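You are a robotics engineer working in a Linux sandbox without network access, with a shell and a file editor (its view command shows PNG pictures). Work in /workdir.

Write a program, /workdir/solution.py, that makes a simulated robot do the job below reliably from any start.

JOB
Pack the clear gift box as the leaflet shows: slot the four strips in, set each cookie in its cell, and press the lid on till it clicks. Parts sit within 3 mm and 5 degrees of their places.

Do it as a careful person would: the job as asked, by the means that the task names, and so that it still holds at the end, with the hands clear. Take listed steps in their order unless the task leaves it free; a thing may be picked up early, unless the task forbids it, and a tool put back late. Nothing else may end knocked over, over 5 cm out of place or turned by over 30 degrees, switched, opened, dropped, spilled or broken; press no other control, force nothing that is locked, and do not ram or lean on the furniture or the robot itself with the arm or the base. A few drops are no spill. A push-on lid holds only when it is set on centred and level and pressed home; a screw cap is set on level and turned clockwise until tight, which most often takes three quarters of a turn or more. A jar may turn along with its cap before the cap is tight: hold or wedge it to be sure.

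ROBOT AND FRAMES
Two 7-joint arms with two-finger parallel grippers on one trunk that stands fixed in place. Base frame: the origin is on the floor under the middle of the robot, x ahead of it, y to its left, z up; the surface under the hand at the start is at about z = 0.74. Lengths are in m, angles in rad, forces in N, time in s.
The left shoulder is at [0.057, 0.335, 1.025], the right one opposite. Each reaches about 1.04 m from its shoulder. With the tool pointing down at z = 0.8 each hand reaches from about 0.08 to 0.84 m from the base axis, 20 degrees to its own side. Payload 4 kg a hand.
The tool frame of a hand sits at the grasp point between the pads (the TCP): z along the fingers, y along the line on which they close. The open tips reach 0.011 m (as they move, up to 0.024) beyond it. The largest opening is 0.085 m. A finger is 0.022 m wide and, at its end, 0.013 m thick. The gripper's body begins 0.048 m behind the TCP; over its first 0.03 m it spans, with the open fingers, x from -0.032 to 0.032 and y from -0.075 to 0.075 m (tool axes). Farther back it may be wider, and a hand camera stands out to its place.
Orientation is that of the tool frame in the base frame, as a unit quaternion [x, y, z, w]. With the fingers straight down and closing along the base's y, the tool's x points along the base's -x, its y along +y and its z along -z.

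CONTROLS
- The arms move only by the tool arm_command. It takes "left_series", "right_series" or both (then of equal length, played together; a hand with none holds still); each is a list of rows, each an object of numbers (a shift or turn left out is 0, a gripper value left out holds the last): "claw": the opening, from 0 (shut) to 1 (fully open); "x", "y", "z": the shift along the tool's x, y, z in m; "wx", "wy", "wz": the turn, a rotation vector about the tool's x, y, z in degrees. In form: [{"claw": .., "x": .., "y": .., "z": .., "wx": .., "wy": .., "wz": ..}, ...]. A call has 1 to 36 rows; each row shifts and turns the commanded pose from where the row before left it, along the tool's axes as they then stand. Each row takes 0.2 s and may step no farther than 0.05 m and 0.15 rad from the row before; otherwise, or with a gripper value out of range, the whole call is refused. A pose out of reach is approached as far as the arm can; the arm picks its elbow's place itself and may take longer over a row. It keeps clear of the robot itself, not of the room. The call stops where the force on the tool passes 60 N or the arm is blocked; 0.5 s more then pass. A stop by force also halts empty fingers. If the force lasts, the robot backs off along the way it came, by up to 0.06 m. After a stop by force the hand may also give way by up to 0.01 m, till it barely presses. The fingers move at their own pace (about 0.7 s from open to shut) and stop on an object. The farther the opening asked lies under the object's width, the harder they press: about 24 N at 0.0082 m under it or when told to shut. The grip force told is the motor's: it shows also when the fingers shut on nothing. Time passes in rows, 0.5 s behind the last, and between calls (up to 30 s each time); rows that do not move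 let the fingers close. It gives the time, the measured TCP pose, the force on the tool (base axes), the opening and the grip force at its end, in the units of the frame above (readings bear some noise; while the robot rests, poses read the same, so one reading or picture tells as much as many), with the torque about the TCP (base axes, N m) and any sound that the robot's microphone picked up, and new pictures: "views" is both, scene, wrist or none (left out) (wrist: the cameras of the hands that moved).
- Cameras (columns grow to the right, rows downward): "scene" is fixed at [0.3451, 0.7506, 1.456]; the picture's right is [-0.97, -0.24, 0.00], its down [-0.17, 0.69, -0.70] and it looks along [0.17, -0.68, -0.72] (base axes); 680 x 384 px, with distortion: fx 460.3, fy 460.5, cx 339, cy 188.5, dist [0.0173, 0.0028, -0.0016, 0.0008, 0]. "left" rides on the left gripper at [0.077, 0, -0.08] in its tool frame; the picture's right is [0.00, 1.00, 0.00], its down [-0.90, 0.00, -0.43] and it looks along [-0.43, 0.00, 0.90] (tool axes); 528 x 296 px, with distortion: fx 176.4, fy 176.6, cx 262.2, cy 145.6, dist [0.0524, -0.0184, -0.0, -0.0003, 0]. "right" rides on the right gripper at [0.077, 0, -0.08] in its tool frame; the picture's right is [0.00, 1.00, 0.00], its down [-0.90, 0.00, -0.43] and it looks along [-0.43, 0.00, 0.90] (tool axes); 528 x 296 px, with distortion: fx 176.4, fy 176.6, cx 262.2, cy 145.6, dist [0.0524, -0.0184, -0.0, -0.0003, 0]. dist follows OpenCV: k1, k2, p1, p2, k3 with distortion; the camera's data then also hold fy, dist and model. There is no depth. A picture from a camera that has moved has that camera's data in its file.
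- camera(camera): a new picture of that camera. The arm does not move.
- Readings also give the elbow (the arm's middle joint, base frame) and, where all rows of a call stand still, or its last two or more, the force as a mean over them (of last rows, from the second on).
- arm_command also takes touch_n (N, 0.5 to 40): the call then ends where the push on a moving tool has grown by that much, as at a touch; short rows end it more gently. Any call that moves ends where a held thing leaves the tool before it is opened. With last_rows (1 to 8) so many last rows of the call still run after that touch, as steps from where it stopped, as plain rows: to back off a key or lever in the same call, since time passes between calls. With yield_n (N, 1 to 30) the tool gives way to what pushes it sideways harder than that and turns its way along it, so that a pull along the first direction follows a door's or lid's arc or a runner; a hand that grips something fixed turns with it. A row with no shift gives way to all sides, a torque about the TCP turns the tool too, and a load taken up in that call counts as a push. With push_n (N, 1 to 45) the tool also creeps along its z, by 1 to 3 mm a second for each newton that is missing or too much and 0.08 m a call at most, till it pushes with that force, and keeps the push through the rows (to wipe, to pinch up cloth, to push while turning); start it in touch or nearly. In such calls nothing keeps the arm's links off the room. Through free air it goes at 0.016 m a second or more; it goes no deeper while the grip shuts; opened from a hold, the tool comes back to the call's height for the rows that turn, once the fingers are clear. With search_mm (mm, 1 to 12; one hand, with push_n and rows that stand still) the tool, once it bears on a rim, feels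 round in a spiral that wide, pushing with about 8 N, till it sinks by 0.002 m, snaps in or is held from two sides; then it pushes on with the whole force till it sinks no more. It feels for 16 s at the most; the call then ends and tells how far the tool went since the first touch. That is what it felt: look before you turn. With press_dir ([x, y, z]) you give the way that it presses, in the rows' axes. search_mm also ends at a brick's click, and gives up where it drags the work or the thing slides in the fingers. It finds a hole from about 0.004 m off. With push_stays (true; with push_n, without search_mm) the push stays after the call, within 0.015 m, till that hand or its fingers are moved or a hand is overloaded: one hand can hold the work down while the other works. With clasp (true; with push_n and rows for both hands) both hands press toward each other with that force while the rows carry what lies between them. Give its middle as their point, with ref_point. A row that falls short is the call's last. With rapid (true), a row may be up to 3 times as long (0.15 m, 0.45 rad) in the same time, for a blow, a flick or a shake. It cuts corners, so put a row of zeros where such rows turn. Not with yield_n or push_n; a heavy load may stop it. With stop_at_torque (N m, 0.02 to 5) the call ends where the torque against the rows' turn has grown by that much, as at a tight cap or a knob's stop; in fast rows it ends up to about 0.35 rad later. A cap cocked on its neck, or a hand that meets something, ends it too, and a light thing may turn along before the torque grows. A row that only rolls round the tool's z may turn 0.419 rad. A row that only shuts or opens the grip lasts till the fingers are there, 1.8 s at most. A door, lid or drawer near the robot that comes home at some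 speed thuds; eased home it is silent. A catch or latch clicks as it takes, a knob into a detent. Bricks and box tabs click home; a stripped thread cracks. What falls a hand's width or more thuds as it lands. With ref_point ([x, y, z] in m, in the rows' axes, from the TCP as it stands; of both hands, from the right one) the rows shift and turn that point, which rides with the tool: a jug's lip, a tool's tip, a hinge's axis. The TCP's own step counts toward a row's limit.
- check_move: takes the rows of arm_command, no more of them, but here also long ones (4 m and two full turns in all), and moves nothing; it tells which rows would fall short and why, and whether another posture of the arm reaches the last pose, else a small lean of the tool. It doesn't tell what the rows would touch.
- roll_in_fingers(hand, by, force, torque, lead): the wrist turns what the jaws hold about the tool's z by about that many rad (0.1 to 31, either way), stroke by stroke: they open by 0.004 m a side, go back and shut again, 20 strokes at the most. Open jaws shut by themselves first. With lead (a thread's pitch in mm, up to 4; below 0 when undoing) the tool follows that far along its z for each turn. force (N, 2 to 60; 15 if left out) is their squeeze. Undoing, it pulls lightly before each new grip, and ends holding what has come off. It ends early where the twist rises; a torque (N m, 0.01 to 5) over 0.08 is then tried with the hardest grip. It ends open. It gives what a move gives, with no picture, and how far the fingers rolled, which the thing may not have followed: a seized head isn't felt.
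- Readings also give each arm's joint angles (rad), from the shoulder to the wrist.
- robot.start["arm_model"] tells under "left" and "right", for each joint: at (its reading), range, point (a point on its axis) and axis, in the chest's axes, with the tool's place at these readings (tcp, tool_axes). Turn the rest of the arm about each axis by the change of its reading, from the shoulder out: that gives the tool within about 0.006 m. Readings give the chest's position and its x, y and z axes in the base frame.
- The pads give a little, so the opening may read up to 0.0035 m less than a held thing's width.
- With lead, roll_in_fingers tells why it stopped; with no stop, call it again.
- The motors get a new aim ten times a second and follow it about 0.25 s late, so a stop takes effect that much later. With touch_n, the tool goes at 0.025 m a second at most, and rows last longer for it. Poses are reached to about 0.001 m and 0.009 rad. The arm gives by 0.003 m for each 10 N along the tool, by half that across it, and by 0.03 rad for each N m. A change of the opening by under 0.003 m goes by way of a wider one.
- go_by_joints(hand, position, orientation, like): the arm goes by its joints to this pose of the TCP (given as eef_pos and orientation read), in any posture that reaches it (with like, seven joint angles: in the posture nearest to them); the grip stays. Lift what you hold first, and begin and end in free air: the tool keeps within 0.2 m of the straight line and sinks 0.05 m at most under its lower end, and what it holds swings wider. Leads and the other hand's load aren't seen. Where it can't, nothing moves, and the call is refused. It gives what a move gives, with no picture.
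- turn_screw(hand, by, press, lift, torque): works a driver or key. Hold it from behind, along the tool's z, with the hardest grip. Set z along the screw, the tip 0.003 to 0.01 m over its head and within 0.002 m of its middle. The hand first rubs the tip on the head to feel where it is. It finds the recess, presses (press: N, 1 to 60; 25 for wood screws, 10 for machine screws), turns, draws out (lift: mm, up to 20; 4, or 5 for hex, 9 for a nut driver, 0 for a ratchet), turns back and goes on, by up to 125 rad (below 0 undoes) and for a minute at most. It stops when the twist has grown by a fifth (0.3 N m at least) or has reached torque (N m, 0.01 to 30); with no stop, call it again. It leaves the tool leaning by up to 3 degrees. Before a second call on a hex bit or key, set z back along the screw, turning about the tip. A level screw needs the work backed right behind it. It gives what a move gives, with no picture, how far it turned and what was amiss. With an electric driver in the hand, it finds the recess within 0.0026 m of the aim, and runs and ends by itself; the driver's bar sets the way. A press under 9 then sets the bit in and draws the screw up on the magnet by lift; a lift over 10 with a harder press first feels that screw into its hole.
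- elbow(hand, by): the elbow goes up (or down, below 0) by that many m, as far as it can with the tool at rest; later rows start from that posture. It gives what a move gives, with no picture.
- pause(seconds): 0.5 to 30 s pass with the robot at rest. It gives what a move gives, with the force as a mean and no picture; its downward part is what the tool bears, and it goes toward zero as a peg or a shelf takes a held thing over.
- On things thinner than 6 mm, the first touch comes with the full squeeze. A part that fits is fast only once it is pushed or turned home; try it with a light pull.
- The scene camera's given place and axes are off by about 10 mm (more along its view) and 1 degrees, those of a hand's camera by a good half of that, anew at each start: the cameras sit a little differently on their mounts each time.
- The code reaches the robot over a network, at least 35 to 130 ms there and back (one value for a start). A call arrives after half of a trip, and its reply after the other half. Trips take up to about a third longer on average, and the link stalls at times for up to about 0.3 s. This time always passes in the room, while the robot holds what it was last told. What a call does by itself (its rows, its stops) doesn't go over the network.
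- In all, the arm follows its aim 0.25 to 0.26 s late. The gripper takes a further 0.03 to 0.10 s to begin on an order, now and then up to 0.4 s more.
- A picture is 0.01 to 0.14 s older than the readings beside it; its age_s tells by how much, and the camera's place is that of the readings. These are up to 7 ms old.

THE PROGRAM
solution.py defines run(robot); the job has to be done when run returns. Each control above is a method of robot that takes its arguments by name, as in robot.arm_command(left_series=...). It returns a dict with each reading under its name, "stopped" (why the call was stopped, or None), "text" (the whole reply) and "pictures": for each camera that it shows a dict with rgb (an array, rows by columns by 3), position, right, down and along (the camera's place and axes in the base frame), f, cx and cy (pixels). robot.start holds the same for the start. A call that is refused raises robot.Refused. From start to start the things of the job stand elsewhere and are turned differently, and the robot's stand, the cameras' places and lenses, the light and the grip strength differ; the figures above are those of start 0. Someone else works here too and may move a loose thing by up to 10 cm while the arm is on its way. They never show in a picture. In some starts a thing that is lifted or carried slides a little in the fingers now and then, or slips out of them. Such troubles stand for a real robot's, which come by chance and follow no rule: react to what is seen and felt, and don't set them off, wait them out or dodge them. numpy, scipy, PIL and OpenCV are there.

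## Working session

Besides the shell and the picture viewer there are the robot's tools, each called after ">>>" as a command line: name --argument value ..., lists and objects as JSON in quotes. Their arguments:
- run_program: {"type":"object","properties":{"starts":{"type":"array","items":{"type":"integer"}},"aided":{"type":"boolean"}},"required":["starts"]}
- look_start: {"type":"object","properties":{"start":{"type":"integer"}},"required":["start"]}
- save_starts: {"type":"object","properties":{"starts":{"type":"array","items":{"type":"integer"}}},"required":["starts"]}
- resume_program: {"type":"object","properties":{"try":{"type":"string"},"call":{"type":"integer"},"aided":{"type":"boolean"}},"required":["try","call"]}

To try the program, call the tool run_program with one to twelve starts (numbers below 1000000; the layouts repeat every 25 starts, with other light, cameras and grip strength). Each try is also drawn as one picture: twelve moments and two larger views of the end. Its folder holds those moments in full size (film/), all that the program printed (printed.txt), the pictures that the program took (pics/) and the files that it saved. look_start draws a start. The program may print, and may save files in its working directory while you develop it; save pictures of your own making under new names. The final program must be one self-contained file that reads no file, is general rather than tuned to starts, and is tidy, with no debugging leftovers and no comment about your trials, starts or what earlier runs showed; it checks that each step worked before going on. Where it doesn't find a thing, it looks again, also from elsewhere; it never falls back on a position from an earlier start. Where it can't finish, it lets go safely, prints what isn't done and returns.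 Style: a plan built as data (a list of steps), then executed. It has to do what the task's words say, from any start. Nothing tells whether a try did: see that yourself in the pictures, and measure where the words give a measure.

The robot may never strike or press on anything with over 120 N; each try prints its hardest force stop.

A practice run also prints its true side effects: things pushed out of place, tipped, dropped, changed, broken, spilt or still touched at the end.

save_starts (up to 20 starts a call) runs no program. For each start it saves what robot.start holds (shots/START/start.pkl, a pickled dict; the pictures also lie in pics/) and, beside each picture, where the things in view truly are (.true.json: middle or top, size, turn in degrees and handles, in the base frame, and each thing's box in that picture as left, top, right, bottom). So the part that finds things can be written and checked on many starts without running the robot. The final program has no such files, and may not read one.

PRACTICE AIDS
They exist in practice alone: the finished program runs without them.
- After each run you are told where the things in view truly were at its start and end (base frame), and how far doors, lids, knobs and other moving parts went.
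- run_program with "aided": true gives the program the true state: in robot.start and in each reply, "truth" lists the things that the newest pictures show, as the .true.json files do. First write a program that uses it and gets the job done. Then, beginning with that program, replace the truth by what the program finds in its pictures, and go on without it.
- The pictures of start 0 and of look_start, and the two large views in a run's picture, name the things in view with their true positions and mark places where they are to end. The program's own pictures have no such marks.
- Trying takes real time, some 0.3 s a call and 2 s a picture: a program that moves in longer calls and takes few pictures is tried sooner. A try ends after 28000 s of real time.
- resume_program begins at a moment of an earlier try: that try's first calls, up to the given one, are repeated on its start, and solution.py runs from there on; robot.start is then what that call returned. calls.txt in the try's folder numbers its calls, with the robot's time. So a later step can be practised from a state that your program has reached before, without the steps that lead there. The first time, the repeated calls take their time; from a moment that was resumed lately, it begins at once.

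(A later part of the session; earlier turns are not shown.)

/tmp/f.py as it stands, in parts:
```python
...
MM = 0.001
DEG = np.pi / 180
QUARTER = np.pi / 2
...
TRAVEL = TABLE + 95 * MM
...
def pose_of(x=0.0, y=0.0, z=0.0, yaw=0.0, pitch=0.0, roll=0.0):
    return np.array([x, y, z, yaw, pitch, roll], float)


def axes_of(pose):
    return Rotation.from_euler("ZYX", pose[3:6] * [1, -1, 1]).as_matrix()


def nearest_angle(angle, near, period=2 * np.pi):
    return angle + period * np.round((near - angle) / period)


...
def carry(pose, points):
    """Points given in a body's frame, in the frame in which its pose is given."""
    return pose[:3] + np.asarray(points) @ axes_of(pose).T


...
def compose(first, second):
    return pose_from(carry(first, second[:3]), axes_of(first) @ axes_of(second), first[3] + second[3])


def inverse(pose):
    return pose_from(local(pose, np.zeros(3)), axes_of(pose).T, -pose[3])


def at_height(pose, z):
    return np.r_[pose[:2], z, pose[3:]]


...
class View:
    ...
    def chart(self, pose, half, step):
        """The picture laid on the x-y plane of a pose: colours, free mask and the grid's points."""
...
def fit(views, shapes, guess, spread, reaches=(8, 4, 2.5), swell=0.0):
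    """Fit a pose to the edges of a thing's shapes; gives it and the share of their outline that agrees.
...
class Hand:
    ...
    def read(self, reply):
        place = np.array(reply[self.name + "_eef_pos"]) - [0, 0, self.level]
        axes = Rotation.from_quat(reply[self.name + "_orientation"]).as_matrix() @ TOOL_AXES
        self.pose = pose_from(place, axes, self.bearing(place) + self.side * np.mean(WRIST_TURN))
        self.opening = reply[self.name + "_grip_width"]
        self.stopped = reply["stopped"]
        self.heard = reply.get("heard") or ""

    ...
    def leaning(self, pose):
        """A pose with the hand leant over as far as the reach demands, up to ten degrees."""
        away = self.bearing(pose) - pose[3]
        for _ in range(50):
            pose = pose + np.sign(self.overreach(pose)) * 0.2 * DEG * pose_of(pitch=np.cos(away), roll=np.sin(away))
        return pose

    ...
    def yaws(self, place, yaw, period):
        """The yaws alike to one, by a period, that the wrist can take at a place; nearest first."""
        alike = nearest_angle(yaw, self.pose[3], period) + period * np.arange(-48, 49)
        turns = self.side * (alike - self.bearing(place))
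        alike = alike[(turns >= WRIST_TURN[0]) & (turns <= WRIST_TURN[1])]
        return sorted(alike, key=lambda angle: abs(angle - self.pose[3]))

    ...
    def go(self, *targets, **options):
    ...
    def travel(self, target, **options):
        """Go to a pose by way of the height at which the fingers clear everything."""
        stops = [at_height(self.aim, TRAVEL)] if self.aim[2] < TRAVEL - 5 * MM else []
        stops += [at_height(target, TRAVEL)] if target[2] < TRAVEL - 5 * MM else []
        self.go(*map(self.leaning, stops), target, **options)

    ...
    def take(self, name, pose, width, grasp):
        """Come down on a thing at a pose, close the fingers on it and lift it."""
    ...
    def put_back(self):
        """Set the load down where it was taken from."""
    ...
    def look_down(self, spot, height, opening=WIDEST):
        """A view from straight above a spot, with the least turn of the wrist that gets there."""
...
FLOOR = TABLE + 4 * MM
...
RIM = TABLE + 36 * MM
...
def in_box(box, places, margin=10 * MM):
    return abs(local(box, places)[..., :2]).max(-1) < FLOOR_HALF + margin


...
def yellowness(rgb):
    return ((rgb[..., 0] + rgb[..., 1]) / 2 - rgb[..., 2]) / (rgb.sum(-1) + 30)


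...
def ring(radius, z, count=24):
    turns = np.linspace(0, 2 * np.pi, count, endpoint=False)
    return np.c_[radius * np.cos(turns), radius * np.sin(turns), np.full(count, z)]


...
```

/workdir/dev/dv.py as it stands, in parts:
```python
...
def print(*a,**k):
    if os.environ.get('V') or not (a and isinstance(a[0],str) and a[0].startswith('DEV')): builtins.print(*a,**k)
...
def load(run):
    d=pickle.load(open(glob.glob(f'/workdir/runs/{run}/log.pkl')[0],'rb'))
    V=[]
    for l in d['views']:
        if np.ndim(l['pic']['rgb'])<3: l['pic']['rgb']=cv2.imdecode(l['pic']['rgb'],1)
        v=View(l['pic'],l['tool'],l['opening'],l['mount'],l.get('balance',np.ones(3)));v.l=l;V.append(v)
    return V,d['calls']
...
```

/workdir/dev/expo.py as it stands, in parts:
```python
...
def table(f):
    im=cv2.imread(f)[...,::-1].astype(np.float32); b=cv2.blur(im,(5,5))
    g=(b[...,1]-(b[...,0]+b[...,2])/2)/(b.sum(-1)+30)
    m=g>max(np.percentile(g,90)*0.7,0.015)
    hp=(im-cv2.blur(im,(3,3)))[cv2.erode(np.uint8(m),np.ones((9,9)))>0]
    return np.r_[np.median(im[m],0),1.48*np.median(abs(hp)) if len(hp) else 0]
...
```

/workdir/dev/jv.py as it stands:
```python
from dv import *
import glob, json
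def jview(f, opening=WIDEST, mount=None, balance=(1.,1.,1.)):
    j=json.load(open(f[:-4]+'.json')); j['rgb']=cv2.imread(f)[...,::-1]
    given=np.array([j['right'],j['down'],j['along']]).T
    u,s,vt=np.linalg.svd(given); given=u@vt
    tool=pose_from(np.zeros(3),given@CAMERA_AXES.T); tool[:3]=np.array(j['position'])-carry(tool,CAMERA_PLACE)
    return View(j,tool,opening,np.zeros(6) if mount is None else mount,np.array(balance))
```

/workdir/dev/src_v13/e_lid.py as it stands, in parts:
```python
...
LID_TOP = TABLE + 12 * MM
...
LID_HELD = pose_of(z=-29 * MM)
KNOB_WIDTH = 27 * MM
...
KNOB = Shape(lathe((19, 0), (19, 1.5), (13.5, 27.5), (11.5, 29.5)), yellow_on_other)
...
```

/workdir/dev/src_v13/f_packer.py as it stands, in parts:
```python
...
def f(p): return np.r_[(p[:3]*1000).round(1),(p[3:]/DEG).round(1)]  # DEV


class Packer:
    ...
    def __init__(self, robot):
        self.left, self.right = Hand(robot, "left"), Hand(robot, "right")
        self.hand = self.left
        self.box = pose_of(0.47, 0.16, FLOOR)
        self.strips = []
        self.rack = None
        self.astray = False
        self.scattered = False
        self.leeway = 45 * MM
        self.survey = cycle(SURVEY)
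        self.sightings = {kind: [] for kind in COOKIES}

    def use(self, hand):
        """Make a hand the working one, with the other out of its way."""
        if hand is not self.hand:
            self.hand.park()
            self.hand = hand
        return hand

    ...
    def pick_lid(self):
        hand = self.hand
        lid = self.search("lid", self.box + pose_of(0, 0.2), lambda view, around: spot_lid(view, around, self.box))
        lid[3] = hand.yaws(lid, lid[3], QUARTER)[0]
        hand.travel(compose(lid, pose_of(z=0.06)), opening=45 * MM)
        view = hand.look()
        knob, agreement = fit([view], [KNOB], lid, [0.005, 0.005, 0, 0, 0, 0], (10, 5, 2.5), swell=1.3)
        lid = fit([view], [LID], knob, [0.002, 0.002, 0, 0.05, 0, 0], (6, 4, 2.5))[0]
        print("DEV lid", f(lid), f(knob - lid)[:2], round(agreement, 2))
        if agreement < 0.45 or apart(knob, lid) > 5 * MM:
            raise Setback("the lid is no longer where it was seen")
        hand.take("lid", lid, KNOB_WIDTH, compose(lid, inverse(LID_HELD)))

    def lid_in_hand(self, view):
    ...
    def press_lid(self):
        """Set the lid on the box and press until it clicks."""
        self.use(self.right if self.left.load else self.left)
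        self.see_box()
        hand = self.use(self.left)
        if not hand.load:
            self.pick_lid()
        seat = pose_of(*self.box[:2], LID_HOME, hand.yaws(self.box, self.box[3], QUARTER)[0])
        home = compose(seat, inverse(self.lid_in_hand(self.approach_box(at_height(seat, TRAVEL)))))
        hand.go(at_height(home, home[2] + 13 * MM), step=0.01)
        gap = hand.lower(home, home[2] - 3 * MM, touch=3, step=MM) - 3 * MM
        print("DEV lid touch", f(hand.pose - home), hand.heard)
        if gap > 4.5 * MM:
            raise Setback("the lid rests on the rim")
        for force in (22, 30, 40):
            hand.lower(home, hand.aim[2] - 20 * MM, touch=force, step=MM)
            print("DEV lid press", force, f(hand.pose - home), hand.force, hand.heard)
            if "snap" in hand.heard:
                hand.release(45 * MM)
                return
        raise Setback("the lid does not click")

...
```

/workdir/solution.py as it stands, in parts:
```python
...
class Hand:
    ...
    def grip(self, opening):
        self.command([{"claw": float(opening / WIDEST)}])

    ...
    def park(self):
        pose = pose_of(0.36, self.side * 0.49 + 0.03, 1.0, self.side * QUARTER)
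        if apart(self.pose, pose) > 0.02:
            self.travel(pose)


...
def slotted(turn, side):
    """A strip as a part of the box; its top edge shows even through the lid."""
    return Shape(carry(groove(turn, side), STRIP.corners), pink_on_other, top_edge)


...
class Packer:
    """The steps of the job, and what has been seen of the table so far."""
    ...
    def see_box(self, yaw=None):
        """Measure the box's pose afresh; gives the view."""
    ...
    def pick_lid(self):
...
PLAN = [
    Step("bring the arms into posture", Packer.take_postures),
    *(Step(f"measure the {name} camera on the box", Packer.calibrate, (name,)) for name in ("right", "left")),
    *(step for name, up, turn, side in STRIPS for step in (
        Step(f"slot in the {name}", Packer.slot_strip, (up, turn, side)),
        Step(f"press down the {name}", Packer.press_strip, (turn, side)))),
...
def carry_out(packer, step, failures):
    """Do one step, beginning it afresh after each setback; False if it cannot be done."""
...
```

>>> run_program --starts '[524,525,526,527,528,529,530,531,532,533,534,535]'

```text
start 524: the program ran to its end; ended at 645 s after 285 calls; force stops 0; side effects: none; picture: runs/055_start524/film.png
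truly, at the start (base frame, m): 
truly, at the end (base frame, m): clear gift box middle [0.47, 0.069, 0.758], turned -98.0 degrees; red divider strip middle [0.444, 0.073, 0.756], turned -98.0 degrees; red divider strip middle [0.496, 0.065, 0.756], turned -98.0 degrees; red divider strip middle [0.474, 0.095, 0.756], turned 172.0 degrees; red divider strip middle [0.466, 0.043, 0.756], turned 172.0 degrees; white sugar cookie middle [0.471, 0.07, 0.757], turned 134.0 degrees; yellow pineapple cookie middle [0.463, 0.016, 0.757], turned 141.0 degrees; yellow pineapple cookie middle [0.417, 0.077, 0.757], turned -153.0 degrees; yellow pineapple cookie middle [0.478, 0.121, 0.757], turned -152.0 degrees; yellow pineapple cookie middle [0.523, 0.062, 0.757], turned 104.0 degrees; brown cocoa cookie middle [0.41, 0.024, 0.757], turned 75.0 degrees; brown cocoa cookie middle [0.516, 0.009, 0.757], turned -105.0 degrees; brown cocoa cookie middle [0.425, 0.13, 0.757], turned 88.0 degrees; brown cocoa cookie middle [0.529, 0.114, 0.757], turned -22.0 degrees; clear square lid middle [0.47, 0.069, 0.787], turned -98.0 degrees; yellow fluted disc middle [0.447, -0.467, 0.761], turned -90.0 degrees
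The box is packed and shut.

start 525: the program ran to its end; ended at 659 s after 285 calls; force stops 0; side effects: none; picture: runs/055_start525/film.png
truly, at the start (base frame, m): clear gift box middle [0.453, 0.119, 0.758], turned -87.0 degrees; red divider strip middle [0.632, 0.225, 0.76], turned -72.0 degrees; red divider strip middle [0.664, 0.235, 0.76], turned -72.0 degrees; red divider strip middle [0.695, 0.245, 0.76], turned -72.0 degrees; red divider strip middle [0.727, 0.255, 0.76], turned -72.0 degrees; white sugar cookie middle [0.371, -0.147, 0.753], turned -7.0 degrees; yellow pineapple cookie middle [0.556, -0.184, 0.753], turned 94.0 degrees; yellow pineapple cookie middle [0.568, -0.008, 0.757], turned -157.0 degrees; yellow pineapple cookie middle [0.686, 0.074, 0.753], turned -41.0 degrees; yellow pineapple cookie middle [0.622, 0.092, 0.753], turned 75.0 degrees; brown cocoa cookie middle [0.447, -0.039, 0.757], turned 90.0 degrees; brown cocoa cookie middle [0.435, -0.188, 0.753], turned -86.0 degrees; brown cocoa cookie middle [0.692, -0.021, 0.757], turned 144.0 degrees; brown cocoa cookie middle [0.78, -0.119, 0.753], turned -171.0 degrees; clear square lid middle [0.495, 0.342, 0.76], turned 2.0 degrees; yellow fluted disc middle [0.447, -0.281, 0.761], turned -90.0 degrees
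truly, at the end (base frame, m): clear gift box middle [0.453, 0.119, 0.758], turned -87.0 degrees; red divider strip middle [0.426, 0.118, 0.756], turned -88.0 degrees; red divider strip middle [0.479, 0.12, 0.756], turned -88.0 degrees; red divider strip middle [0.451, 0.145, 0.756], turned 3.0 degrees; red divider strip middle [0.453, 0.093, 0.756], turned 3.0 degrees; white sugar cookie middle [0.452, 0.119, 0.757], turned -16.0 degrees; yellow pineapple cookie middle [0.45, 0.172, 0.757], turned -157.0 degrees; yellow pineapple cookie middle [0.507, 0.121, 0.757], turned -153.0 degrees; yellow pineapple cookie middle [0.399, 0.117, 0.757], turned -40.0 degrees; yellow pineapple cookie middle [0.455, 0.065, 0.757], turned 125.0 degrees; brown cocoa cookie middle [0.509, 0.068, 0.757], turned 90.0 degrees; brown cocoa cookie middle [0.402, 0.063, 0.757], turned -89.0 degrees; brown cocoa cookie middle [0.504, 0.174, 0.757], turned 139.0 degrees; brown cocoa cookie middle [0.397, 0.171, 0.757], turned -173.0 degrees; clear square lid middle [0.453, 0.119, 0.787], turned 2.0 degrees; green dotted ring middle [0.447, -0.453, 0.765], turned -90.0 degrees
The box is packed and shut.

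start 526: the program ran to its end; ended at 800 s after 346 calls; force stops 0; side effects: none; picture: runs/055_start526/film.png
truly, at the start (base frame, m): clear gift box middle [0.358, -0.011, 0.758], turned -90.0 degrees; red divider strip middle [0.521, 0.102, 0.76], turned -76.0 degrees; red divider strip middle [0.553, 0.11, 0.76], turned -76.0 degrees; red divider strip middle [0.585, 0.118, 0.76], turned -76.0 degrees; red divider strip middle [0.617, 0.127, 0.76], turned -76.0 degrees; white sugar cookie middle [0.499, -0.011, 0.753], turned 19.0 degrees; yellow pineapple cookie middle [0.565, -0.187, 0.757], turned -25.0 degrees; yellow pineapple cookie middle [0.381, -0.21, 0.757], turned 165.0 degrees; yellow pineapple cookie middle [0.329, -0.327, 0.753], turned -138.0 degrees; yellow pineapple cookie middle [0.452, -0.181, 0.757], turned -130.0 degrees; brown cocoa cookie middle [0.264, -0.259, 0.753], turned 110.0 degrees; brown cocoa cookie middle [0.725, -0.28, 0.753], turned -175.0 degrees; brown cocoa cookie middle [0.512, -0.331, 0.753], turned 151.0 degrees; brown cocoa cookie middle [0.636, -0.327, 0.753], turned -167.0 degrees; clear square lid middle [0.361, 0.188, 0.76], turned -96.0 degrees; wooden strip rack middle [0.569, 0.114, 0.749], turned -76.0 degrees
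truly, at the end (base frame, m): clear gift box middle [0.358, -0.011, 0.758], turned -89.0 degrees; red divider strip middle [0.332, -0.011, 0.756], turned -89.0 degrees; red divider strip middle [0.385, -0.01, 0.756], turned -89.0 degrees; red divider strip middle [0.358, 0.016, 0.756], turned 1.0 degrees; red divider strip middle [0.359, -0.037, 0.756], turned 1.0 degrees; white sugar cookie middle [0.359, -0.01, 0.757], turned 17.0 degrees; yellow pineapple cookie middle [0.359, -0.065, 0.757], turned -42.0 degrees; yellow pineapple cookie middle [0.358, 0.042, 0.757], turned 104.0 degrees; yellow pineapple cookie middle [0.304, -0.011, 0.757], turned -66.0 degrees; yellow pineapple cookie middle [0.412, -0.011, 0.757], turned -66.0 degrees; brown cocoa cookie middle [0.411, 0.042, 0.757], turned 120.0 degrees; brown cocoa cookie middle [0.304, 0.043, 0.757], turned 180.0 degrees; brown cocoa cookie middle [0.306, -0.064, 0.757], turned 149.0 degrees; brown cocoa cookie middle [0.413, -0.063, 0.757], turned -168.0 degrees; clear square lid middle [0.358, -0.011, 0.787], turned -89.0 degrees; yellow fluted disc middle [0.347, -0.431, 0.761], turned -90.0 degrees
slot in the left strip, notches down: the left arm was stopped: stopped in row 8 (left hand): the held thing left the tool; the commanded pose is now the measured one
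set a brown cookie in cell (-1, 1): the brown cookie is no longer where it was seen
The box is packed and shut.

start 527: the program ran to its end; ended at 758 s after 323 calls; force stops 0; side effects: none; picture: runs/055_start527/film.png
truly, at the start (base frame, m): clear gift box middle [0.426, 0.082, 0.758], turned -98.0 degrees; red divider strip middle [0.557, 0.163, 0.76], turned -98.0 degrees; red divider strip middle [0.59, 0.158, 0.76], turned -98.0 degrees; red divider strip middle [0.623, 0.154, 0.76], turned -98.0 degrees; red divider strip middle [0.655, 0.15, 0.76], turned -98.0 degrees; white sugar cookie middle [0.494, -0.134, 0.757], turned -116.0 degrees; yellow pineapple cookie middle [0.553, 0.038, 0.753], turned -177.0 degrees; yellow pineapple cookie middle [0.372, -0.233, 0.753], turned 81.0 degrees; yellow pineapple cookie middle [0.768, -0.179, 0.753], turned -115.0 degrees; yellow pineapple cookie middle [0.549, -0.234, 0.753], turned -146.0 degrees; brown cocoa cookie middle [0.368, -0.091, 0.757], turned 46.0 degrees; brown cocoa cookie middle [0.415, -0.153, 0.757], turned 81.0 degrees; brown cocoa cookie middle [0.635, -0.248, 0.753], turned -65.0 degrees; brown cocoa cookie middle [0.651, 0.015, 0.753], turned -38.0 degrees; clear square lid middle [0.419, 0.302, 0.76], turned 5.0 degrees; long cookie tray middle [0.508, -0.107, 0.744], turned -90.0 degrees
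truly, at the end (base frame, m): clear gift box middle [0.428, 0.081, 0.758], turned -98.0 degrees; red divider strip middle [0.402, 0.085, 0.756], turned -98.0 degrees; red divider strip middle [0.455, 0.078, 0.756], turned -98.0 degrees; red divider strip middle [0.432, 0.108, 0.756], turned -8.0 degrees; red divider strip middle [0.424, 0.055, 0.756], turned -8.0 degrees; white sugar cookie middle [0.428, 0.08, 0.757], turned -121.0 degrees; yellow pineapple cookie middle [0.434, 0.134, 0.757], turned 99.0 degrees; yellow pineapple cookie middle [0.48, 0.074, 0.757], turned 119.0 degrees; yellow pineapple cookie middle [0.42, 0.028, 0.757], turned -112.0 degrees; yellow pineapple cookie middle [0.375, 0.088, 0.757], turned -176.0 degrees; brown cocoa cookie middle [0.368, 0.035, 0.757], turned 40.0 degrees; brown cocoa cookie middle [0.382, 0.14, 0.757], turned 74.0 degrees; brown cocoa cookie middle [0.475, 0.022, 0.757], turned -67.0 degrees; brown cocoa cookie middle [0.488, 0.127, 0.757], turned -46.0 degrees; clear square lid middle [0.428, 0.081, 0.787], turned -8.0 degrees; green dotted ring middle [0.397, -0.503, 0.765], turned -90.0 degrees
slot in the far strip, notches up: the left arm was stopped: stopped in row 8 (left hand): the held thing left the tool; the commanded pose is now the measured one
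The box is packed and shut.

start 528: the program ran to its end; ended at 934 s after 402 calls; force stops 0; side effects: none; picture: runs/055_start528/film.png
truly, at the start (base frame, m): 
truly, at the end (base frame, m): clear gift box middle [0.529, 0.083, 0.758], turned -100.0 degrees; red divider strip middle [0.502, 0.088, 0.756], turned -100.0 degrees; red divider strip middle [0.555, 0.078, 0.756], turned -100.0 degrees; red divider strip middle [0.534, 0.109, 0.756], turned -10.0 degrees; red divider strip middle [0.524, 0.057, 0.756], turned -10.0 degrees; white sugar cookie middle [0.528, 0.084, 0.757], turned 173.0 degrees; yellow pineapple cookie middle [0.582, 0.075, 0.757], turned -44.0 degrees; yellow pineapple cookie middle [0.519, 0.032, 0.757], turned -76.0 degrees; yellow pineapple cookie middle [0.539, 0.136, 0.757], turned -145.0 degrees; yellow pineapple cookie middle [0.476, 0.093, 0.757], turned -93.0 degrees; brown cocoa cookie middle [0.486, 0.146, 0.757], turned 118.0 degrees; brown cocoa cookie middle [0.467, 0.041, 0.757], turned -155.0 degrees; brown cocoa cookie middle [0.571, 0.022, 0.757], turned 85.0 degrees; brown cocoa cookie middle [0.592, 0.127, 0.757], turned 11.0 degrees; clear square lid middle [0.536, 0.229, 0.781], turned -17.0 degrees; green dotted ring middle [0.497, -0.503, 0.765], turned -90.0 degrees
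slot in the far strip, notches up: the left arm was stopped: stopped in row 7 (left hand): the held thing left the tool; the commanded pose is now the measured one
press the lid on: the left arm was stopped: stopped in row 10 (left hand): the held thing left the tool; the commanded pose is now the measured one
press the lid on: the lid is no longer where it was seen
press the lid on: the lid is no longer where it was seen
press the lid on: no lid was found
press the lid on: no lid was found
Not done: press the lid on; check the lid

start 529: the program ran to its end; ended at 648 s after 292 calls; force stops 0; side effects: none; picture: runs/055_start529/film.png
truly, at the start (base frame, m): clear gift box middle [0.373, 0.056, 0.758], turned -113.0 degrees; red divider strip middle [0.528, 0.182, 0.76], turned -108.0 degrees; red divider strip middle [0.56, 0.172, 0.76], turned -108.0 degrees; red divider strip middle [0.591, 0.162, 0.76], turned -108.0 degrees; red divider strip middle [0.623, 0.152, 0.76], turned -108.0 degrees; white sugar cookie middle [0.262, -0.09, 0.753], turned -108.0 degrees; yellow pineapple cookie middle [0.548, -0.202, 0.757], turned 31.0 degrees; yellow pineapple cookie middle [0.462, -0.18, 0.757], turned 98.0 degrees; yellow pineapple cookie middle [0.725, -0.189, 0.753], turned 96.0 degrees; yellow pineapple cookie middle [0.577, 0.019, 0.753], turned 135.0 degrees; brown cocoa cookie middle [0.395, -0.122, 0.757], turned 66.0 degrees; brown cocoa cookie middle [0.346, -0.273, 0.753], turned 109.0 degrees; brown cocoa cookie middle [0.65, -0.012, 0.753], turned 125.0 degrees; brown cocoa cookie middle [0.437, -0.272, 0.753], turned -68.0 degrees; clear square lid middle [0.38, 0.274, 0.76], turned 175.0 degrees; wooden strip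 rack middle [0.575, 0.167, 0.749], turned -108.0 degrees
truly, at the end (base frame, m): clear gift box middle [0.376, 0.054, 0.758], turned -113.0 degrees; red divider strip middle [0.352, 0.065, 0.756], turned -113.0 degrees; red divider strip middle [0.4, 0.044, 0.756], turned -113.0 degrees; red divider strip middle [0.387, 0.078, 0.756], turned -23.0 degrees; red divider strip middle [0.366, 0.03, 0.756], turned -23.0 degrees; yellow pineapple cookie middle [0.328, 0.075, 0.757], turned 19.0 degrees; yellow pineapple cookie middle [0.426, 0.034, 0.757], turned 126.0 degrees; yellow pineapple cookie middle [0.355, 0.005, 0.757], turned 141.0 degrees; yellow pineapple cookie middle [0.397, 0.103, 0.757], turned 13.0 degrees; brown cocoa cookie middle [0.445, 0.082, 0.757], turned 63.0 degrees; brown cocoa cookie middle [0.347, 0.124, 0.757], turned 110.0 degrees; brown cocoa cookie middle [0.305, 0.026, 0.757], turned 120.0 degrees; brown cocoa cookie middle [0.404, -0.016, 0.757], turned -70.0 degrees; clear square lid middle [0.376, 0.054, 0.787], turned 157.0 degrees; yellow fluted disc middle [0.347, -0.467, 0.761], turned -90.0 degrees; yellow fluted disc middle [0.433, -0.467, 0.761], turned -90.0 degrees
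set a white cookie in cell (0, 0): the white cookie is no longer where it was seen
The box is packed and shut.

start 530: the program ran to its end; ended at 608 s after 273 calls; force stops 0; side effects: none; picture: runs/055_start530/film.png
truly, at the start (base frame, m): 
truly, at the end (base frame, m): clear gift box middle [0.355, 0.077, 0.758], turned -92.0 degrees; red divider strip middle [0.329, 0.078, 0.756], turned -92.0 degrees; red divider strip middle [0.381, 0.077, 0.756], turned -92.0 degrees; red divider strip middle [0.356, 0.104, 0.756], turned -2.0 degrees; red divider strip middle [0.354, 0.051, 0.756], turned -2.0 degrees; white sugar cookie middle [0.354, 0.076, 0.757], turned 145.0 degrees; yellow pineapple cookie middle [0.408, 0.076, 0.757], turned 106.0 degrees; yellow pineapple cookie middle [0.302, 0.08, 0.757], turned -77.0 degrees; yellow pineapple cookie middle [0.356, 0.131, 0.757], turned -74.0 degrees; yellow pineapple cookie middle [0.354, 0.024, 0.757], turned 81.0 degrees; brown cocoa cookie middle [0.304, 0.133, 0.757], turned 104.0 degrees; brown cocoa cookie middle [0.41, 0.13, 0.757], turned -143.0 degrees; brown cocoa cookie middle [0.302, 0.026, 0.757], turned 10.0 degrees; brown cocoa cookie middle [0.407, 0.024, 0.757], turned 115.0 degrees; clear square lid middle [0.355, 0.077, 0.787], turned -92.0 degrees; green dotted ring middle [0.347, -0.503, 0.765], turned -90.0 degrees
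The box is packed and shut.

start 531: the program ran to its end; ended at 652 s after 291 calls; force stops 0; side effects: none; picture: runs/055_start531/film.png
truly, at the start (base frame, m): 
truly, at the end (base frame, m): clear gift box middle [0.407, 0.021, 0.758], turned -94.0 degrees; red divider strip middle [0.38, 0.023, 0.756], turned -94.0 degrees; red divider strip middle [0.433, 0.019, 0.756], turned -94.0 degrees; red divider strip middle [0.408, 0.048, 0.756], turned 176.0 degrees; red divider strip middle [0.404, -0.006, 0.756], turned 176.0 degrees; white sugar cookie middle [0.407, 0.021, 0.757], turned 43.0 degrees; yellow pineapple cookie middle [0.41, 0.073, 0.757], turned -178.0 degrees; yellow pineapple cookie middle [0.46, 0.018, 0.757], turned 34.0 degrees; yellow pineapple cookie middle [0.403, -0.032, 0.757], turned -74.0 degrees; yellow pineapple cookie middle [0.353, 0.026, 0.757], turned 63.0 degrees; brown cocoa cookie middle [0.357, 0.077, 0.757], turned 83.0 degrees; brown cocoa cookie middle [0.463, 0.071, 0.757], turned -6.0 degrees; brown cocoa cookie middle [0.457, -0.036, 0.757], turned -122.0 degrees; brown cocoa cookie middle [0.349, -0.029, 0.757], turned -4.0 degrees; clear square lid middle [0.407, 0.021, 0.787], turned -94.0 degrees; yellow fluted disc middle [0.397, -0.467, 0.761], turned -90.0 degrees
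set a yellow cookie in cell (1, 0): the yellow cookie is no longer where it was seen
The box is packed and shut.

start 532: the program ran to its end; ended at 652 s after 292 calls; force stops 0; side effects: none; picture: runs/055_start532/film.png
truly, at the start (base frame, m): clear gift box middle [0.482, 0.073, 0.758], turned -4.0 degrees; red divider strip middle [0.616, 0.188, 0.76], turned -92.0 degrees; red divider strip middle [0.649, 0.187, 0.76], turned -92.0 degrees; red divider strip middle [0.682, 0.185, 0.76], turned -92.0 degrees; red divider strip middle [0.715, 0.184, 0.76], turned -92.0 degrees; white sugar cookie middle [0.66, -0.305, 0.753], turned -69.0 degrees; yellow pineapple cookie middle [0.395, -0.257, 0.753], turned 90.0 degrees; yellow pineapple cookie middle [0.61, -0.023, 0.753], turned 151.0 degrees; yellow pineapple cookie middle [0.416, -0.111, 0.757], turned 172.0 degrees; yellow pineapple cookie middle [0.707, -0.045, 0.753], turned -79.0 degrees; brown cocoa cookie middle [0.531, -0.296, 0.753], turned 105.0 degrees; brown cocoa cookie middle [0.464, -0.303, 0.753], turned -178.0 degrees; brown cocoa cookie middle [0.498, -0.127, 0.757], turned 121.0 degrees; brown cocoa cookie middle [0.762, -0.023, 0.753], turned 98.0 degrees; clear square lid middle [0.495, 0.29, 0.76], turned -90.0 degrees; long cookie tray middle [0.558, -0.157, 0.744], turned -90.0 degrees
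truly, at the end (base frame, m): 
The box is packed and shut.

start 533: the program ran to its end; ended at 637 s after 283 calls; force stops 0; side effects: none; picture: runs/055_start533/film.png
truly, at the start (base frame, m): clear gift box middle [0.372, 0.076, 0.758], turned -98.0 degrees; red divider strip middle [0.55, 0.126, 0.76], turned -86.0 degrees; red divider strip middle [0.583, 0.129, 0.76], turned -86.0 degrees; red divider strip middle [0.616, 0.131, 0.76], turned -86.0 degrees; red divider strip middle [0.649, 0.133, 0.76], turned -86.0 degrees; white sugar cookie middle [0.522, -0.122, 0.757], turned -113.0 degrees; yellow pineapple cookie middle [0.439, -0.279, 0.753], turned 162.0 degrees; yellow pineapple cookie middle [0.35, -0.199, 0.757], turned -153.0 degrees; yellow pineapple cookie middle [0.607, -0.292, 0.753], turned -99.0 degrees; yellow pineapple cookie middle [0.677, -0.163, 0.753], turned 137.0 degrees; brown cocoa cookie middle [0.271, -0.208, 0.753], turned 107.0 degrees; brown cocoa cookie middle [0.524, -0.289, 0.753], turned 119.0 degrees; brown cocoa cookie middle [0.317, -0.276, 0.753], turned -6.0 degrees; brown cocoa cookie middle [0.519, -0.018, 0.753], turned 80.0 degrees; clear square lid middle [0.416, 0.31, 0.76], turned 10.0 degrees; blue grooved ring middle [0.433, -0.381, 0.765], turned -90.0 degrees
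truly, at the end (base frame, m): clear gift box middle [0.375, 0.077, 0.758], turned -98.0 degrees; red divider strip middle [0.348, 0.081, 0.756], turned -98.0 degrees; red divider strip middle [0.4, 0.073, 0.756], turned -98.0 degrees; red divider strip middle [0.378, 0.103, 0.756], turned -8.0 degrees; red divider strip middle [0.37, 0.051, 0.756], turned -8.0 degrees; white sugar cookie middle [0.374, 0.077, 0.757], turned -107.0 degrees; yellow pineapple cookie middle [0.382, 0.13, 0.757], turned 122.0 degrees; yellow pineapple cookie middle [0.428, 0.07, 0.757], turned -85.0 degrees; yellow pineapple cookie middle [0.322, 0.085, 0.757], turned -100.0 degrees; yellow pineapple cookie middle [0.367, 0.025, 0.757], turned 75.0 degrees; brown cocoa cookie middle [0.33, 0.138, 0.757], turned 100.0 degrees; brown cocoa cookie middle [0.419, 0.017, 0.757], turned 120.0 degrees; brown cocoa cookie middle [0.435, 0.122, 0.757], turned 2.0 degrees; brown cocoa cookie middle [0.315, 0.033, 0.757], turned 73.0 degrees; clear square lid middle [0.375, 0.077, 0.787], turned -8.0 degrees; yellow fluted disc middle [0.347, -0.467, 0.761], turned -90.0 degrees
The box is packed and shut.

start 534: the program ran to its end; ended at 717 s after 312 calls; force stops 0; side effects: none; picture: runs/055_start534/film.png
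truly, at the start (base frame, m): clear gift box middle [0.5, 0.151, 0.758], turned -98.0 degrees; red divider strip middle [0.661, 0.252, 0.76], turned -79.0 degrees; red divider strip middle [0.694, 0.258, 0.76], turned -79.0 degrees; red divider strip middle [0.726, 0.264, 0.76], turned -79.0 degrees; red divider strip middle [0.758, 0.27, 0.76], turned -79.0 degrees; white sugar cookie middle [0.629, -0.086, 0.757], turned 8.0 degrees; yellow pineapple cookie middle [0.58, -0.172, 0.753], turned -129.0 degrees; yellow pineapple cookie middle [0.684, -0.163, 0.753], turned -53.0 degrees; yellow pineapple cookie middle [0.62, -0.028, 0.757], turned -55.0 degrees; yellow pineapple cookie middle [0.768, -0.217, 0.753], turned -51.0 degrees; brown cocoa cookie middle [0.648, 0.098, 0.753], turned 8.0 degrees; brown cocoa cookie middle [0.456, -0.189, 0.753], turned 71.0 degrees; brown cocoa cookie middle [0.512, -0.066, 0.757], turned 174.0 degrees; brown cocoa cookie middle [0.747, 0.069, 0.753], turned -72.0 degrees; clear square lid middle [0.545, 0.442, 0.76], turned -91.0 degrees; yellow fluted disc middle [0.497, -0.281, 0.761], turned -90.0 degrees
truly, at the end (base frame, m): clear gift box middle [0.507, 0.152, 0.758], turned -99.0 degrees; red divider strip middle [0.481, 0.156, 0.756], turned -99.0 degrees; red divider strip middle [0.533, 0.147, 0.756], turned -99.0 degrees; red divider strip middle [0.512, 0.178, 0.756], turned -9.0 degrees; red divider strip middle [0.503, 0.125, 0.756], turned -9.0 degrees; white sugar cookie middle [0.506, 0.151, 0.757], turned 13.0 degrees; yellow pineapple cookie middle [0.5, 0.098, 0.757], turned -145.0 degrees; yellow pineapple cookie middle [0.559, 0.144, 0.757], turned -22.0 degrees; yellow pineapple cookie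 middle [0.515, 0.204, 0.757], turned -133.0 degrees; yellow pineapple cookie middle [0.455, 0.159, 0.757], turned -122.0 degrees; brown cocoa cookie middle [0.447, 0.106, 0.757], turned 7.0 degrees; brown cocoa cookie middle [0.463, 0.213, 0.757], turned 66.0 degrees; brown cocoa cookie middle [0.568, 0.197, 0.757], turned 180.0 degrees; brown cocoa cookie middle [0.551, 0.091, 0.757], turned -75.0 degrees; clear square lid middle [0.507, 0.152, 0.787], turned -99.0 degrees; green dotted ring middle [0.497, -0.453, 0.765], turned -90.0 degrees
set a yellow cookie in cell (0, -1): the yellow cookie is no longer where it was seen
The box is packed and shut.

start 535: the program ran to its end; ended at 608 s after 271 calls; force stops 0; side effects: none; picture: runs/055_start535/film.png
truly, at the start (base frame, m): clear gift box middle [0.469, 0.145, 0.758], turned 169.0 degrees; red divider strip middle [0.647, 0.21, 0.76], turned -82.0 degrees; red divider strip middle [0.679, 0.215, 0.76], turned -82.0 degrees; red divider strip middle [0.712, 0.219, 0.76], turned -82.0 degrees; red divider strip middle [0.745, 0.224, 0.76], turned -82.0 degrees; white sugar cookie middle [0.631, 0.063, 0.753], turned 63.0 degrees; yellow pineapple cookie middle [0.371, -0.046, 0.753], turned -52.0 degrees; yellow pineapple cookie middle [0.475, -0.071, 0.757], turned 96.0 degrees; yellow pineapple cookie middle [0.433, -0.184, 0.753], turned 121.0 degrees; yellow pineapple cookie middle [0.681, -0.028, 0.757], turned 25.0 degrees; brown cocoa cookie middle [0.748, -0.173, 0.753], turned 120.0 degrees; brown cocoa cookie middle [0.526, -0.169, 0.753], turned 112.0 degrees; brown cocoa cookie middle [0.554, -0.061, 0.757], turned -141.0 degrees; brown cocoa cookie middle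 [0.676, -0.189, 0.753], turned 29.0 degrees; clear square lid middle [0.464, 0.364, 0.76], turned 81.0 degrees; long cookie tray middle [0.558, -0.057, 0.744], turned -90.0 degrees
truly, at the end (base frame, m): clear gift box middle [0.469, 0.143, 0.758], turned 169.0 degrees; red divider strip middle [0.443, 0.148, 0.756], turned -101.0 degrees; red divider strip middle [0.496, 0.138, 0.756], turned -101.0 degrees; red divider strip middle [0.474, 0.169, 0.756], turned -11.0 degrees; red divider strip middle [0.464, 0.117, 0.756], turned -11.0 degrees; white sugar cookie middle [0.468, 0.143, 0.757], turned 64.0 degrees; yellow pineapple cookie middle [0.479, 0.194, 0.757], turned -134.0 degrees; yellow pineapple cookie middle [0.417, 0.154, 0.757], turned 131.0 degrees; yellow pineapple cookie middle [0.458, 0.091, 0.757], turned 61.0 degrees; yellow pineapple cookie middle [0.521, 0.133, 0.757], turned 53.0 degrees; brown cocoa cookie middle [0.427, 0.206, 0.757], turned 118.0 degrees; brown cocoa cookie middle [0.407, 0.101, 0.757], turned 114.0 degrees; brown cocoa cookie middle [0.531, 0.186, 0.757], turned -137.0 degrees; brown cocoa cookie middle [0.512, 0.081, 0.757], turned 28.0 degrees; clear square lid middle [0.469, 0.143, 0.787], turned 79.0 degrees; green dotted ring middle [0.447, -0.453, 0.765], turned -90.0 degrees
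The box is packed and shut.
```

```bash
cd /workdir/dev; R=../runs/055_start528; tail -75 $R/calls.txt | awk '{printf "%s:%s:%s ",$1,$2,substr($4,1,3)}'; echo; ls $R/pics/*.png | tail -32 | sed 's/.*\///' | tr '\n' ' '
```

```text
328:803.9:cam 329:809.3:arm 330:813.3:arm 331:813.4:cam 332:816.7:arm 333:816.7:cam 334:819.6:arm 335:819.6:cam 336:823.1:arm 337:824.1:arm 338:826.5:arm 339:828.9:arm 340:829.9:arm 341:832.1:arm 342:832.1:cam 343:835.4:arm 344:835.4:cam 345:838.2:arm 346:838.2:cam 347:841.3:arm 348:841.3:cam 349:844.4:arm 350:844.5:cam 351:845.9:arm 352:848.1:arm 353:850.5:arm 354:850.5:cam 355:853.9:arm 356:853.9:cam 357:857.1:arm 358:857.2:cam 359:858.3:arm 360:860.5:arm 361:862.9:arm 362:863.0:cam 363:866.3:arm 364:866.4:cam 365:869.1:arm 366:869.2:cam 367:872.0:arm 368:872.1:cam 369:875.8:arm 370:875.8:cam 371:878.7:arm 372:878.8:cam 373:882.6:arm 374:882.6:cam 375:885.9:arm 376:886.0:cam 377:889.9:arm 378:889.9:cam 379:893.4:arm 380:893.6:cam 381:894.4:arm 382:898.0:arm 383:898.0:cam 384:901.3:arm 385:901.4:cam 386:904.1:arm 387:904.1:cam 388:907.0:arm 389:907.1:cam 390:910.8:arm 391:910.8:cam 392:913.9:arm 393:913.9:cam 394:917.7:arm 395:917.8:cam 396:921.0:arm 397:921.1:cam 398:925.2:arm 399:925.3:cam 400:928.7:arm 401:928.8:cam 402:934.2:arm 
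374_right.png 378_left.png 380_left.png 382_left.png 389_left.png 391_left.png 393_left.png 395_left.png 397_left.png 401_left.png 403_left.png 406_left.png 410_left.png 412_left.png 414_left.png 416_left.png 418_left.png 420_left.png 422_left.png 424_left.png 426_left.png 428_left.png 431_left.png 433_left.png 436_left.png 438_left.png 440_left.png 442_left.png 444_left.png 446_left.png 448_left.png 450_left.png 
```

```bash
cd /workdir/dev; python - <<'EOF'
import cv2,numpy as np
R='/workdir/runs/055_start528/pics/'
ims=[cv2.imread(R+n+'_left.png') for n in ('389','393','395','397')]
cv2.imwrite('m1.png',np.vstack([np.hstack(ims[:2]),np.hstack(ims[2:])]))
EOF
grep -B8 -A3 "^29[0-9].*left the tool" ../runs/053_start242/dev.txt | cut -c1-150
```

```text
284 landed (1, 1) [-0.1  0.5] 1.0
284 landed (-1, 1) [1.5 0.3] 1.0
284 landed (1, -1) [ 0.1 -1.1] 1.0
284 landed (-1, -1) [ 0.2 -0.4] 1.0
284 done check all cookies
287 box [ 0.  -0.8  0.   0.3] 0.94 0.94 0.94
291 lid [525.6 294.2 752.   59.9  -0.    0. ] [-0.9 -1.1] 0.77
293 grip lid [ -0.6  -0.2 -29.    0.   -0.   -0. ] 0.0266 [-0.2  0.1  2.3]
294 press the lid on: the left arm was stopped: stopped in row 8 (left hand): the held thing left the tool; the commanded pose is now the measured one
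297 box [-0.1  0.1  0.  -0.5] 0.96 0.96 0.96
301 lid [524.6 291.9 752.   59.7  -0.    0. ] [-0.9 -1.2] 0.81
303 grip lid [ -0.1  -0.1 -29.4  -0.   -0.    0. ] 0.0268 [0.7 0.2 1.3]
```

View /workdir/dev/m1.png

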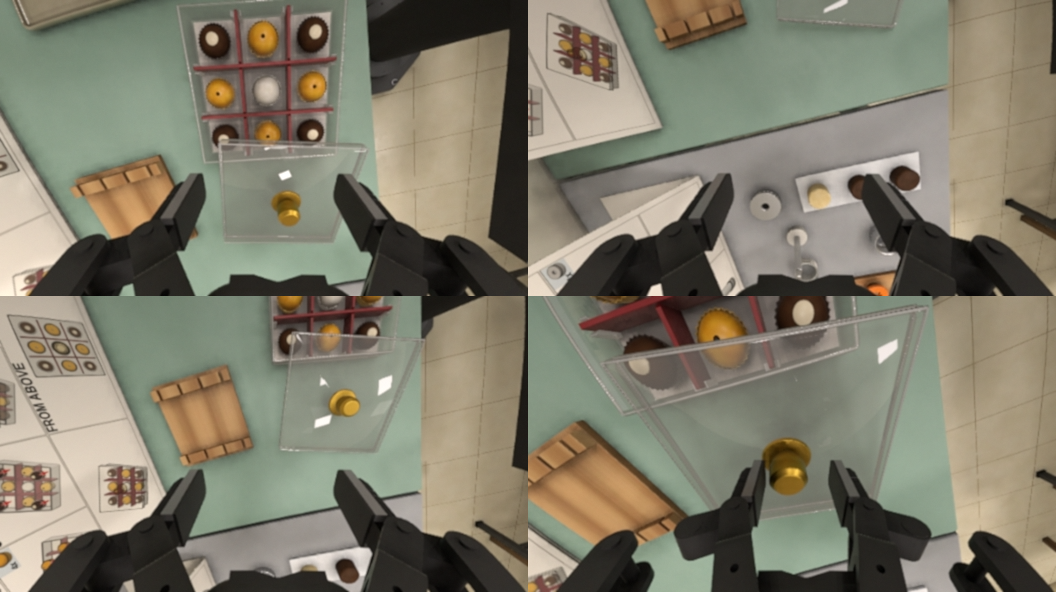

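```bash
cd /workdir/dev; python - <<'EOF'
def sub(f,a,b):
    s=open(f).read(); assert s.count(a)==1,(f,a,s.count(a)); open(f,'w').write(s.replace(a,b))
L,P='src/e_lid.py','src/f_packer.py'
s=open(L).read().rstrip('\n')
s+='''


def slipped_lid(views, around, box):
    """The pose of the lid's knob where several views agree on gold, at any height up to the box's rim, or None."""
    found = []
    for z in np.arange(LID_TOP, RIM + 20 * MM, 4 * MM):
        charts = [view.chart(pose_of(*around[:2], z + 15 * MM), 0.18, 2 * MM) for view in views]
        gold = np.min([np.clip(yellowness(rgb), 0, 0.25) + 0.2 * ~free for rgb, free, _ in charts], axis=0)
        points = charts[0][2]
        score = cv2.blur(gold, (15, 15)) * ~(in_box(box, points, 0) & (z < RIM))
        guess = pose_of(*points.reshape(-1, 3)[score.argmax(), :2], z)
        found.append(fit(views, [KNOB], guess, [0.005, 0.005, 0.005, 0, 0.15, 0.15], (6, 4, 2.5), swell=1.3))
        print("DEV knob", f(found[-1][0]), round(score.max(), 3), round(found[-1][1], 2))
    knob, agreement = max(found, key=lambda item: item[1])
    return knob if agreement > 0.6 else None


'''
open(L,'w').write(s)
sub(P,'''        self.rack = None
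        self.astray''','''        self.rack = None
        self.lid = None
        self.astray''')
sub(P,'''        hand.take("lid", lid, KNOB_WIDTH, compose(lid, inverse(LID_HELD)))
''','''        self.lid = lid
        hand.take("lid", lid, KNOB_WIDTH, compose(lid, inverse(LID_HELD)))

    def retrieve_lid(self):
        """If the lid has slipped and lies or leans on something, lift it off and set it back on the table."""
        hand, middle = self.use(self.left), (self.lid + self.box) / 2
        views = [hand.look_down(middle + pose_of(*way), 0.26) for way in ring(0.09, 0, 3)]
        knob = slipped_lid(views, middle, self.box)
        if knob is None or knob[2] < LID_TOP + 4 * MM:
            return
        top, slope = carry(knob, [0, 0, 15 * MM]), axes_of(knob)[:2, 2]
        grasp = hand.leaning(pose_of(*top + [0, 0, 14 * MM], hand.yaws(top, np.arctan2(*slope[::-1]), np.pi)[0]))
        hand.travel(hand.leaning(at_height(grasp, grasp[2] + 45 * MM)), opening=55 * MM)
        hand.take("lid", knob, KNOB_WIDTH, grasp)
        source = at_height(self.lid, LID_TOP - LID_HELD[2])
        source[3] = nearest_angle(source[3], grasp[3], QUARTER)
        hand.load.source = source
        hand.go(*(hand.leaning(at_height(pose, TRAVEL + 40 * MM)) for pose in (grasp, source)), step=0.02)
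        hand.put_back()
''')
sub(P,'''        self.use(self.right if self.left.load else self.left)
''','''        if self.lid is not None and not self.left.load:
            self.retrieve_lid()
        self.use(self.right if self.left.load else self.left)
''')
EOF
tail -5 src/e_lid.py | cat -A | cut -c1-40; head -4 src/f_packer.py | cat -A | cut -c1-40; python mkfinal.py /tmp/f.py; grep -E "calib|balance|done check all| lid " ../runs/054_start228/dev.txt | cut -c1-140; grep " box " ../runs/054_start228/dev.txt | tail -2; cat > q.py <<'EOF'
from dv import *
from jv import jview
R='/workdir/runs/055_start528/pics/'
views=[jview(R+n+'_left.png') for n in ('389','391','395')]
t=time.time(); k=slipped_lid(views,np.array([0.53,0.19]),pose_of(0.529,0.083,FLOOR,-100*DEG)); print(k,time.time()-t)
EOF
V=1 python q.py
```

```text
        print("DEV knob", f(found[-1][0]
    knob, agreement = max(found, key=lam
    return knob if agreement > 0.6 else 
$
$
# --------------------------------------
$
LOOKOUTS = [np.array(spot) for spot in p
SURVEY = [(np.array(spot), height) for h
undefined set()
never read {None, '_', '__init__'}
unused in top_edge {'eye'}
unused in top_and_ends {'eye'}
unused in lid_edge {'eye'}
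1481 lines; over 120: 0 max 120
 24 calib right [ 527.5   82.8  743.9 -168.6   -0.     0. ] [-7.8 -4.6  6.5  7.2 -5.5  2.6] 0.97
 24 balance [0.9894 1.0058 1.0056]
 41 calib left [ 527.5   82.9  743.6 -169.    -0.     0. ] [-2.9 -1.3 -1.5 -1.1  4.3 -0.1] 0.99
 41 balance [1.0104 1.0068 0.9819]
316 done check all cookies
323 lid [540.5 336.5 752.   65.9  -0.    0. ] [-0.7 -1.4] 0.78
325 grip lid [  0.6   0.1 -28.8   0.    0.    0. ] 0.0266 [-0.3 -0.5  0.4]
330 lid touch [ 0.3  0.   1.1  0.1  0.1 -0.3] 
331 lid press 22 [ 0.1 -0.4  0.1  0.1  0.2 -0.3] [-0.4  0.1  0.7] snap
333 done press the lid on
319 box [ 0.2 -0.6  0.   1.8] 0.99 0.99 0.99
335 The box is packed and shut.
DEV knob [350.  22. 752.   0.  -0.   0.] 0.24 0.0
DEV knob [350.  20. 756.   0.  -0.   0.] 0.241 0.0
DEV knob [350.  10. 760.   0.  -0.   0.] 0.244 0.0
DEV knob [354.  10. 764.   0.  -0.   0.] 0.248 0.0
DEV knob [350.  10. 768.   0.  -0.   0.] 0.253 0.0
DEV knob [350.  14. 772.   0.  -0.   0.] 0.254 0.0
DEV knob [352.  12. 776.   0.  -0.   0.] 0.253 0.0
DEV knob [356.  34. 780.   0.  -0.   0.] 0.252 0.0
DEV knob [356.  10. 784.   0.  -0.   0.] 0.251 0.0
DEV knob [364.  34. 788.   0.  -0.   0.] 0.25 0.0
DEV knob [362.  10. 792.   0.  -0.   0.] 0.25 0.0
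DEV knob [368.  36. 796.   0.  -0.   0.] 0.25 0.0
None 0.5464489459991455
```

```bash
cd /workdir/dev; python - <<'EOF'
def sub(f,a,b):
    s=open(f).read(); assert s.count(a)==1,(f,a,s.count(a)); open(f,'w').write(s.replace(a,b))
L='src/e_lid.py'
sub(L,'''        charts = [view.chart(pose_of(*around[:2], z + 15 * MM), 0.18, 2 * MM) for view in views]
        gold = np.min([np.clip(yellowness(rgb), 0, 0.25) + 0.2 * ~free for rgb, free, _ in charts], axis=0)
        points = charts[0][2]
        score = cv2.blur(gold, (15, 15)) * ~(in_box(box, points, 0) & (z < RIM))
        guess = pose_of(*points.reshape(-1, 3)[score.argmax(), :2], z)
''','''        plane = pose_of(*around[:2], z + 15 * MM)
        rgb, free, points = map(np.array, zip(*(view.chart(plane, 0.18, 2 * MM) for view in views)))
        gold = np.min(yellowness(rgb), axis=0, where=free, initial=0.25) * (free.sum(0) > 1)
        score = cv2.blur(gold, (15, 15)) * ~(in_box(box, points[0], 0) & (z < RIM))
        guess = pose_of(*points[0].reshape(-1, 3)[score.argmax(), :2], z)
''')
EOF
V=1 python q.py
cat > liddrop.py <<'EOF'


# ---- experiment: let go of the lid at chosen places, then recover it
def _experiment(robot):
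    p = Packer(robot)
    p.left.mount = np.array(MOUNT) * MM; p.left.balance = np.array(BALANCE); p.left.level = -0.0002
    p.box = at_height(np.array(BOXPOSE) * MM, FLOOR)
    p.strips = [slotted(t, s) for t in (QUARTER, 0.0) for s in (1, -1)]
    fails = (Setback, robot.Refused)
    p.right.park()
    p.see_box()
    for share, turn in DROPS:
        p.pick_lid()
        h = p.left
        start = h.aim.copy()
        end = pose_of(*p.box[:2], TRAVEL, h.yaws(p.box, p.box[3], QUARTER)[0])
        h.go(start + share * (end - start) + pose_of(yaw=turn * DEG))
        h.load = None
        h.grip(45 * MM)
        print("DROP", share, turn)
        if (share, turn) == DROPS[-1]:
            break
        try:
            p.retrieve_lid()
            p.see_box()
        except fails as e:
            print("FAIL", e)
            return
    print("END", carry_out(p, PLAN[-2], fails), carry_out(p, PLAN[-1], fails))
run = _experiment
EOF
cat > mkld.py <<'EOF'
import sys,re,glob
run,drops=sys.argv[1],sys.argv[2]
t=open(f'/workdir/runs/{run}/dev.txt').read()
m=re.findall(r'calib left \[([^\]]*)\] \[([^\]]*)\]\s*\S+\n\s*\d+ balance \[([^\]]*)\]',t)[-1]
L=lambda s:[float(x) for x in s.split()]
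src=''.join(open(f).read() for f in sorted(glob.glob('src/*.py')))
open('../solution.py','w').write(src+f'\nBOXPOSE={L(m[0])}\nMOUNT={L(m[1])}\nBALANCE={L(m[2])}\nDROPS={drops}\n'+open('liddrop.py').read()+open('wrap.py').read())
print(re.findall(r'(\d+) done check all',t))
EOF
python mkld.py 054_start228 "[(0.35,0),(0.45,20),(0.55,0),(0.65,30),(0.75,0),(0.88,10),(0.5,0)]"
```

```text
DEV knob [529.8  222.8  768.2    0.    -1.   -13.37] 0.231 0.8
DEV knob [529.6  223.7  770.6    0.    -1.27   0.73] 0.237 0.75
DEV knob [529.6  223.7  770.6    0.    -1.83   0.43] 0.236 0.76
DEV knob [529.5  223.7  770.5    0.    -2.57   0.39] 0.23 0.76
DEV knob [529.6  223.7  770.6    0.    -2.01   0.57] 0.221 0.76
DEV knob [529.5  223.7  770.6    0.    -2.48   0.47] 0.21 0.77
DEV knob [529.2  223.3  771.3    0.    -7.9   -7.34] 0.196 0.75
DEV knob [529.6  223.7  770.6    0.    -2.1    0.47] 0.174 0.76
DEV knob [707.9  236.   786.3   -0.    -2.43   0.52] 0.155 0.1
DEV knob [709.9  220.4  787.6    0.     0.11   1.8 ] 0.155 0.01
DEV knob [710.   219.   791.8   -0.     0.01   1.04] 0.156 0.01
DEV knob [710.   218.7  795.7    0.    -0.03   2.42] 0.157 0.02
[ 0.5298  0.2228  0.7682  0.     -0.0174 -0.2333] 1.8850982189178467
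['316']
```

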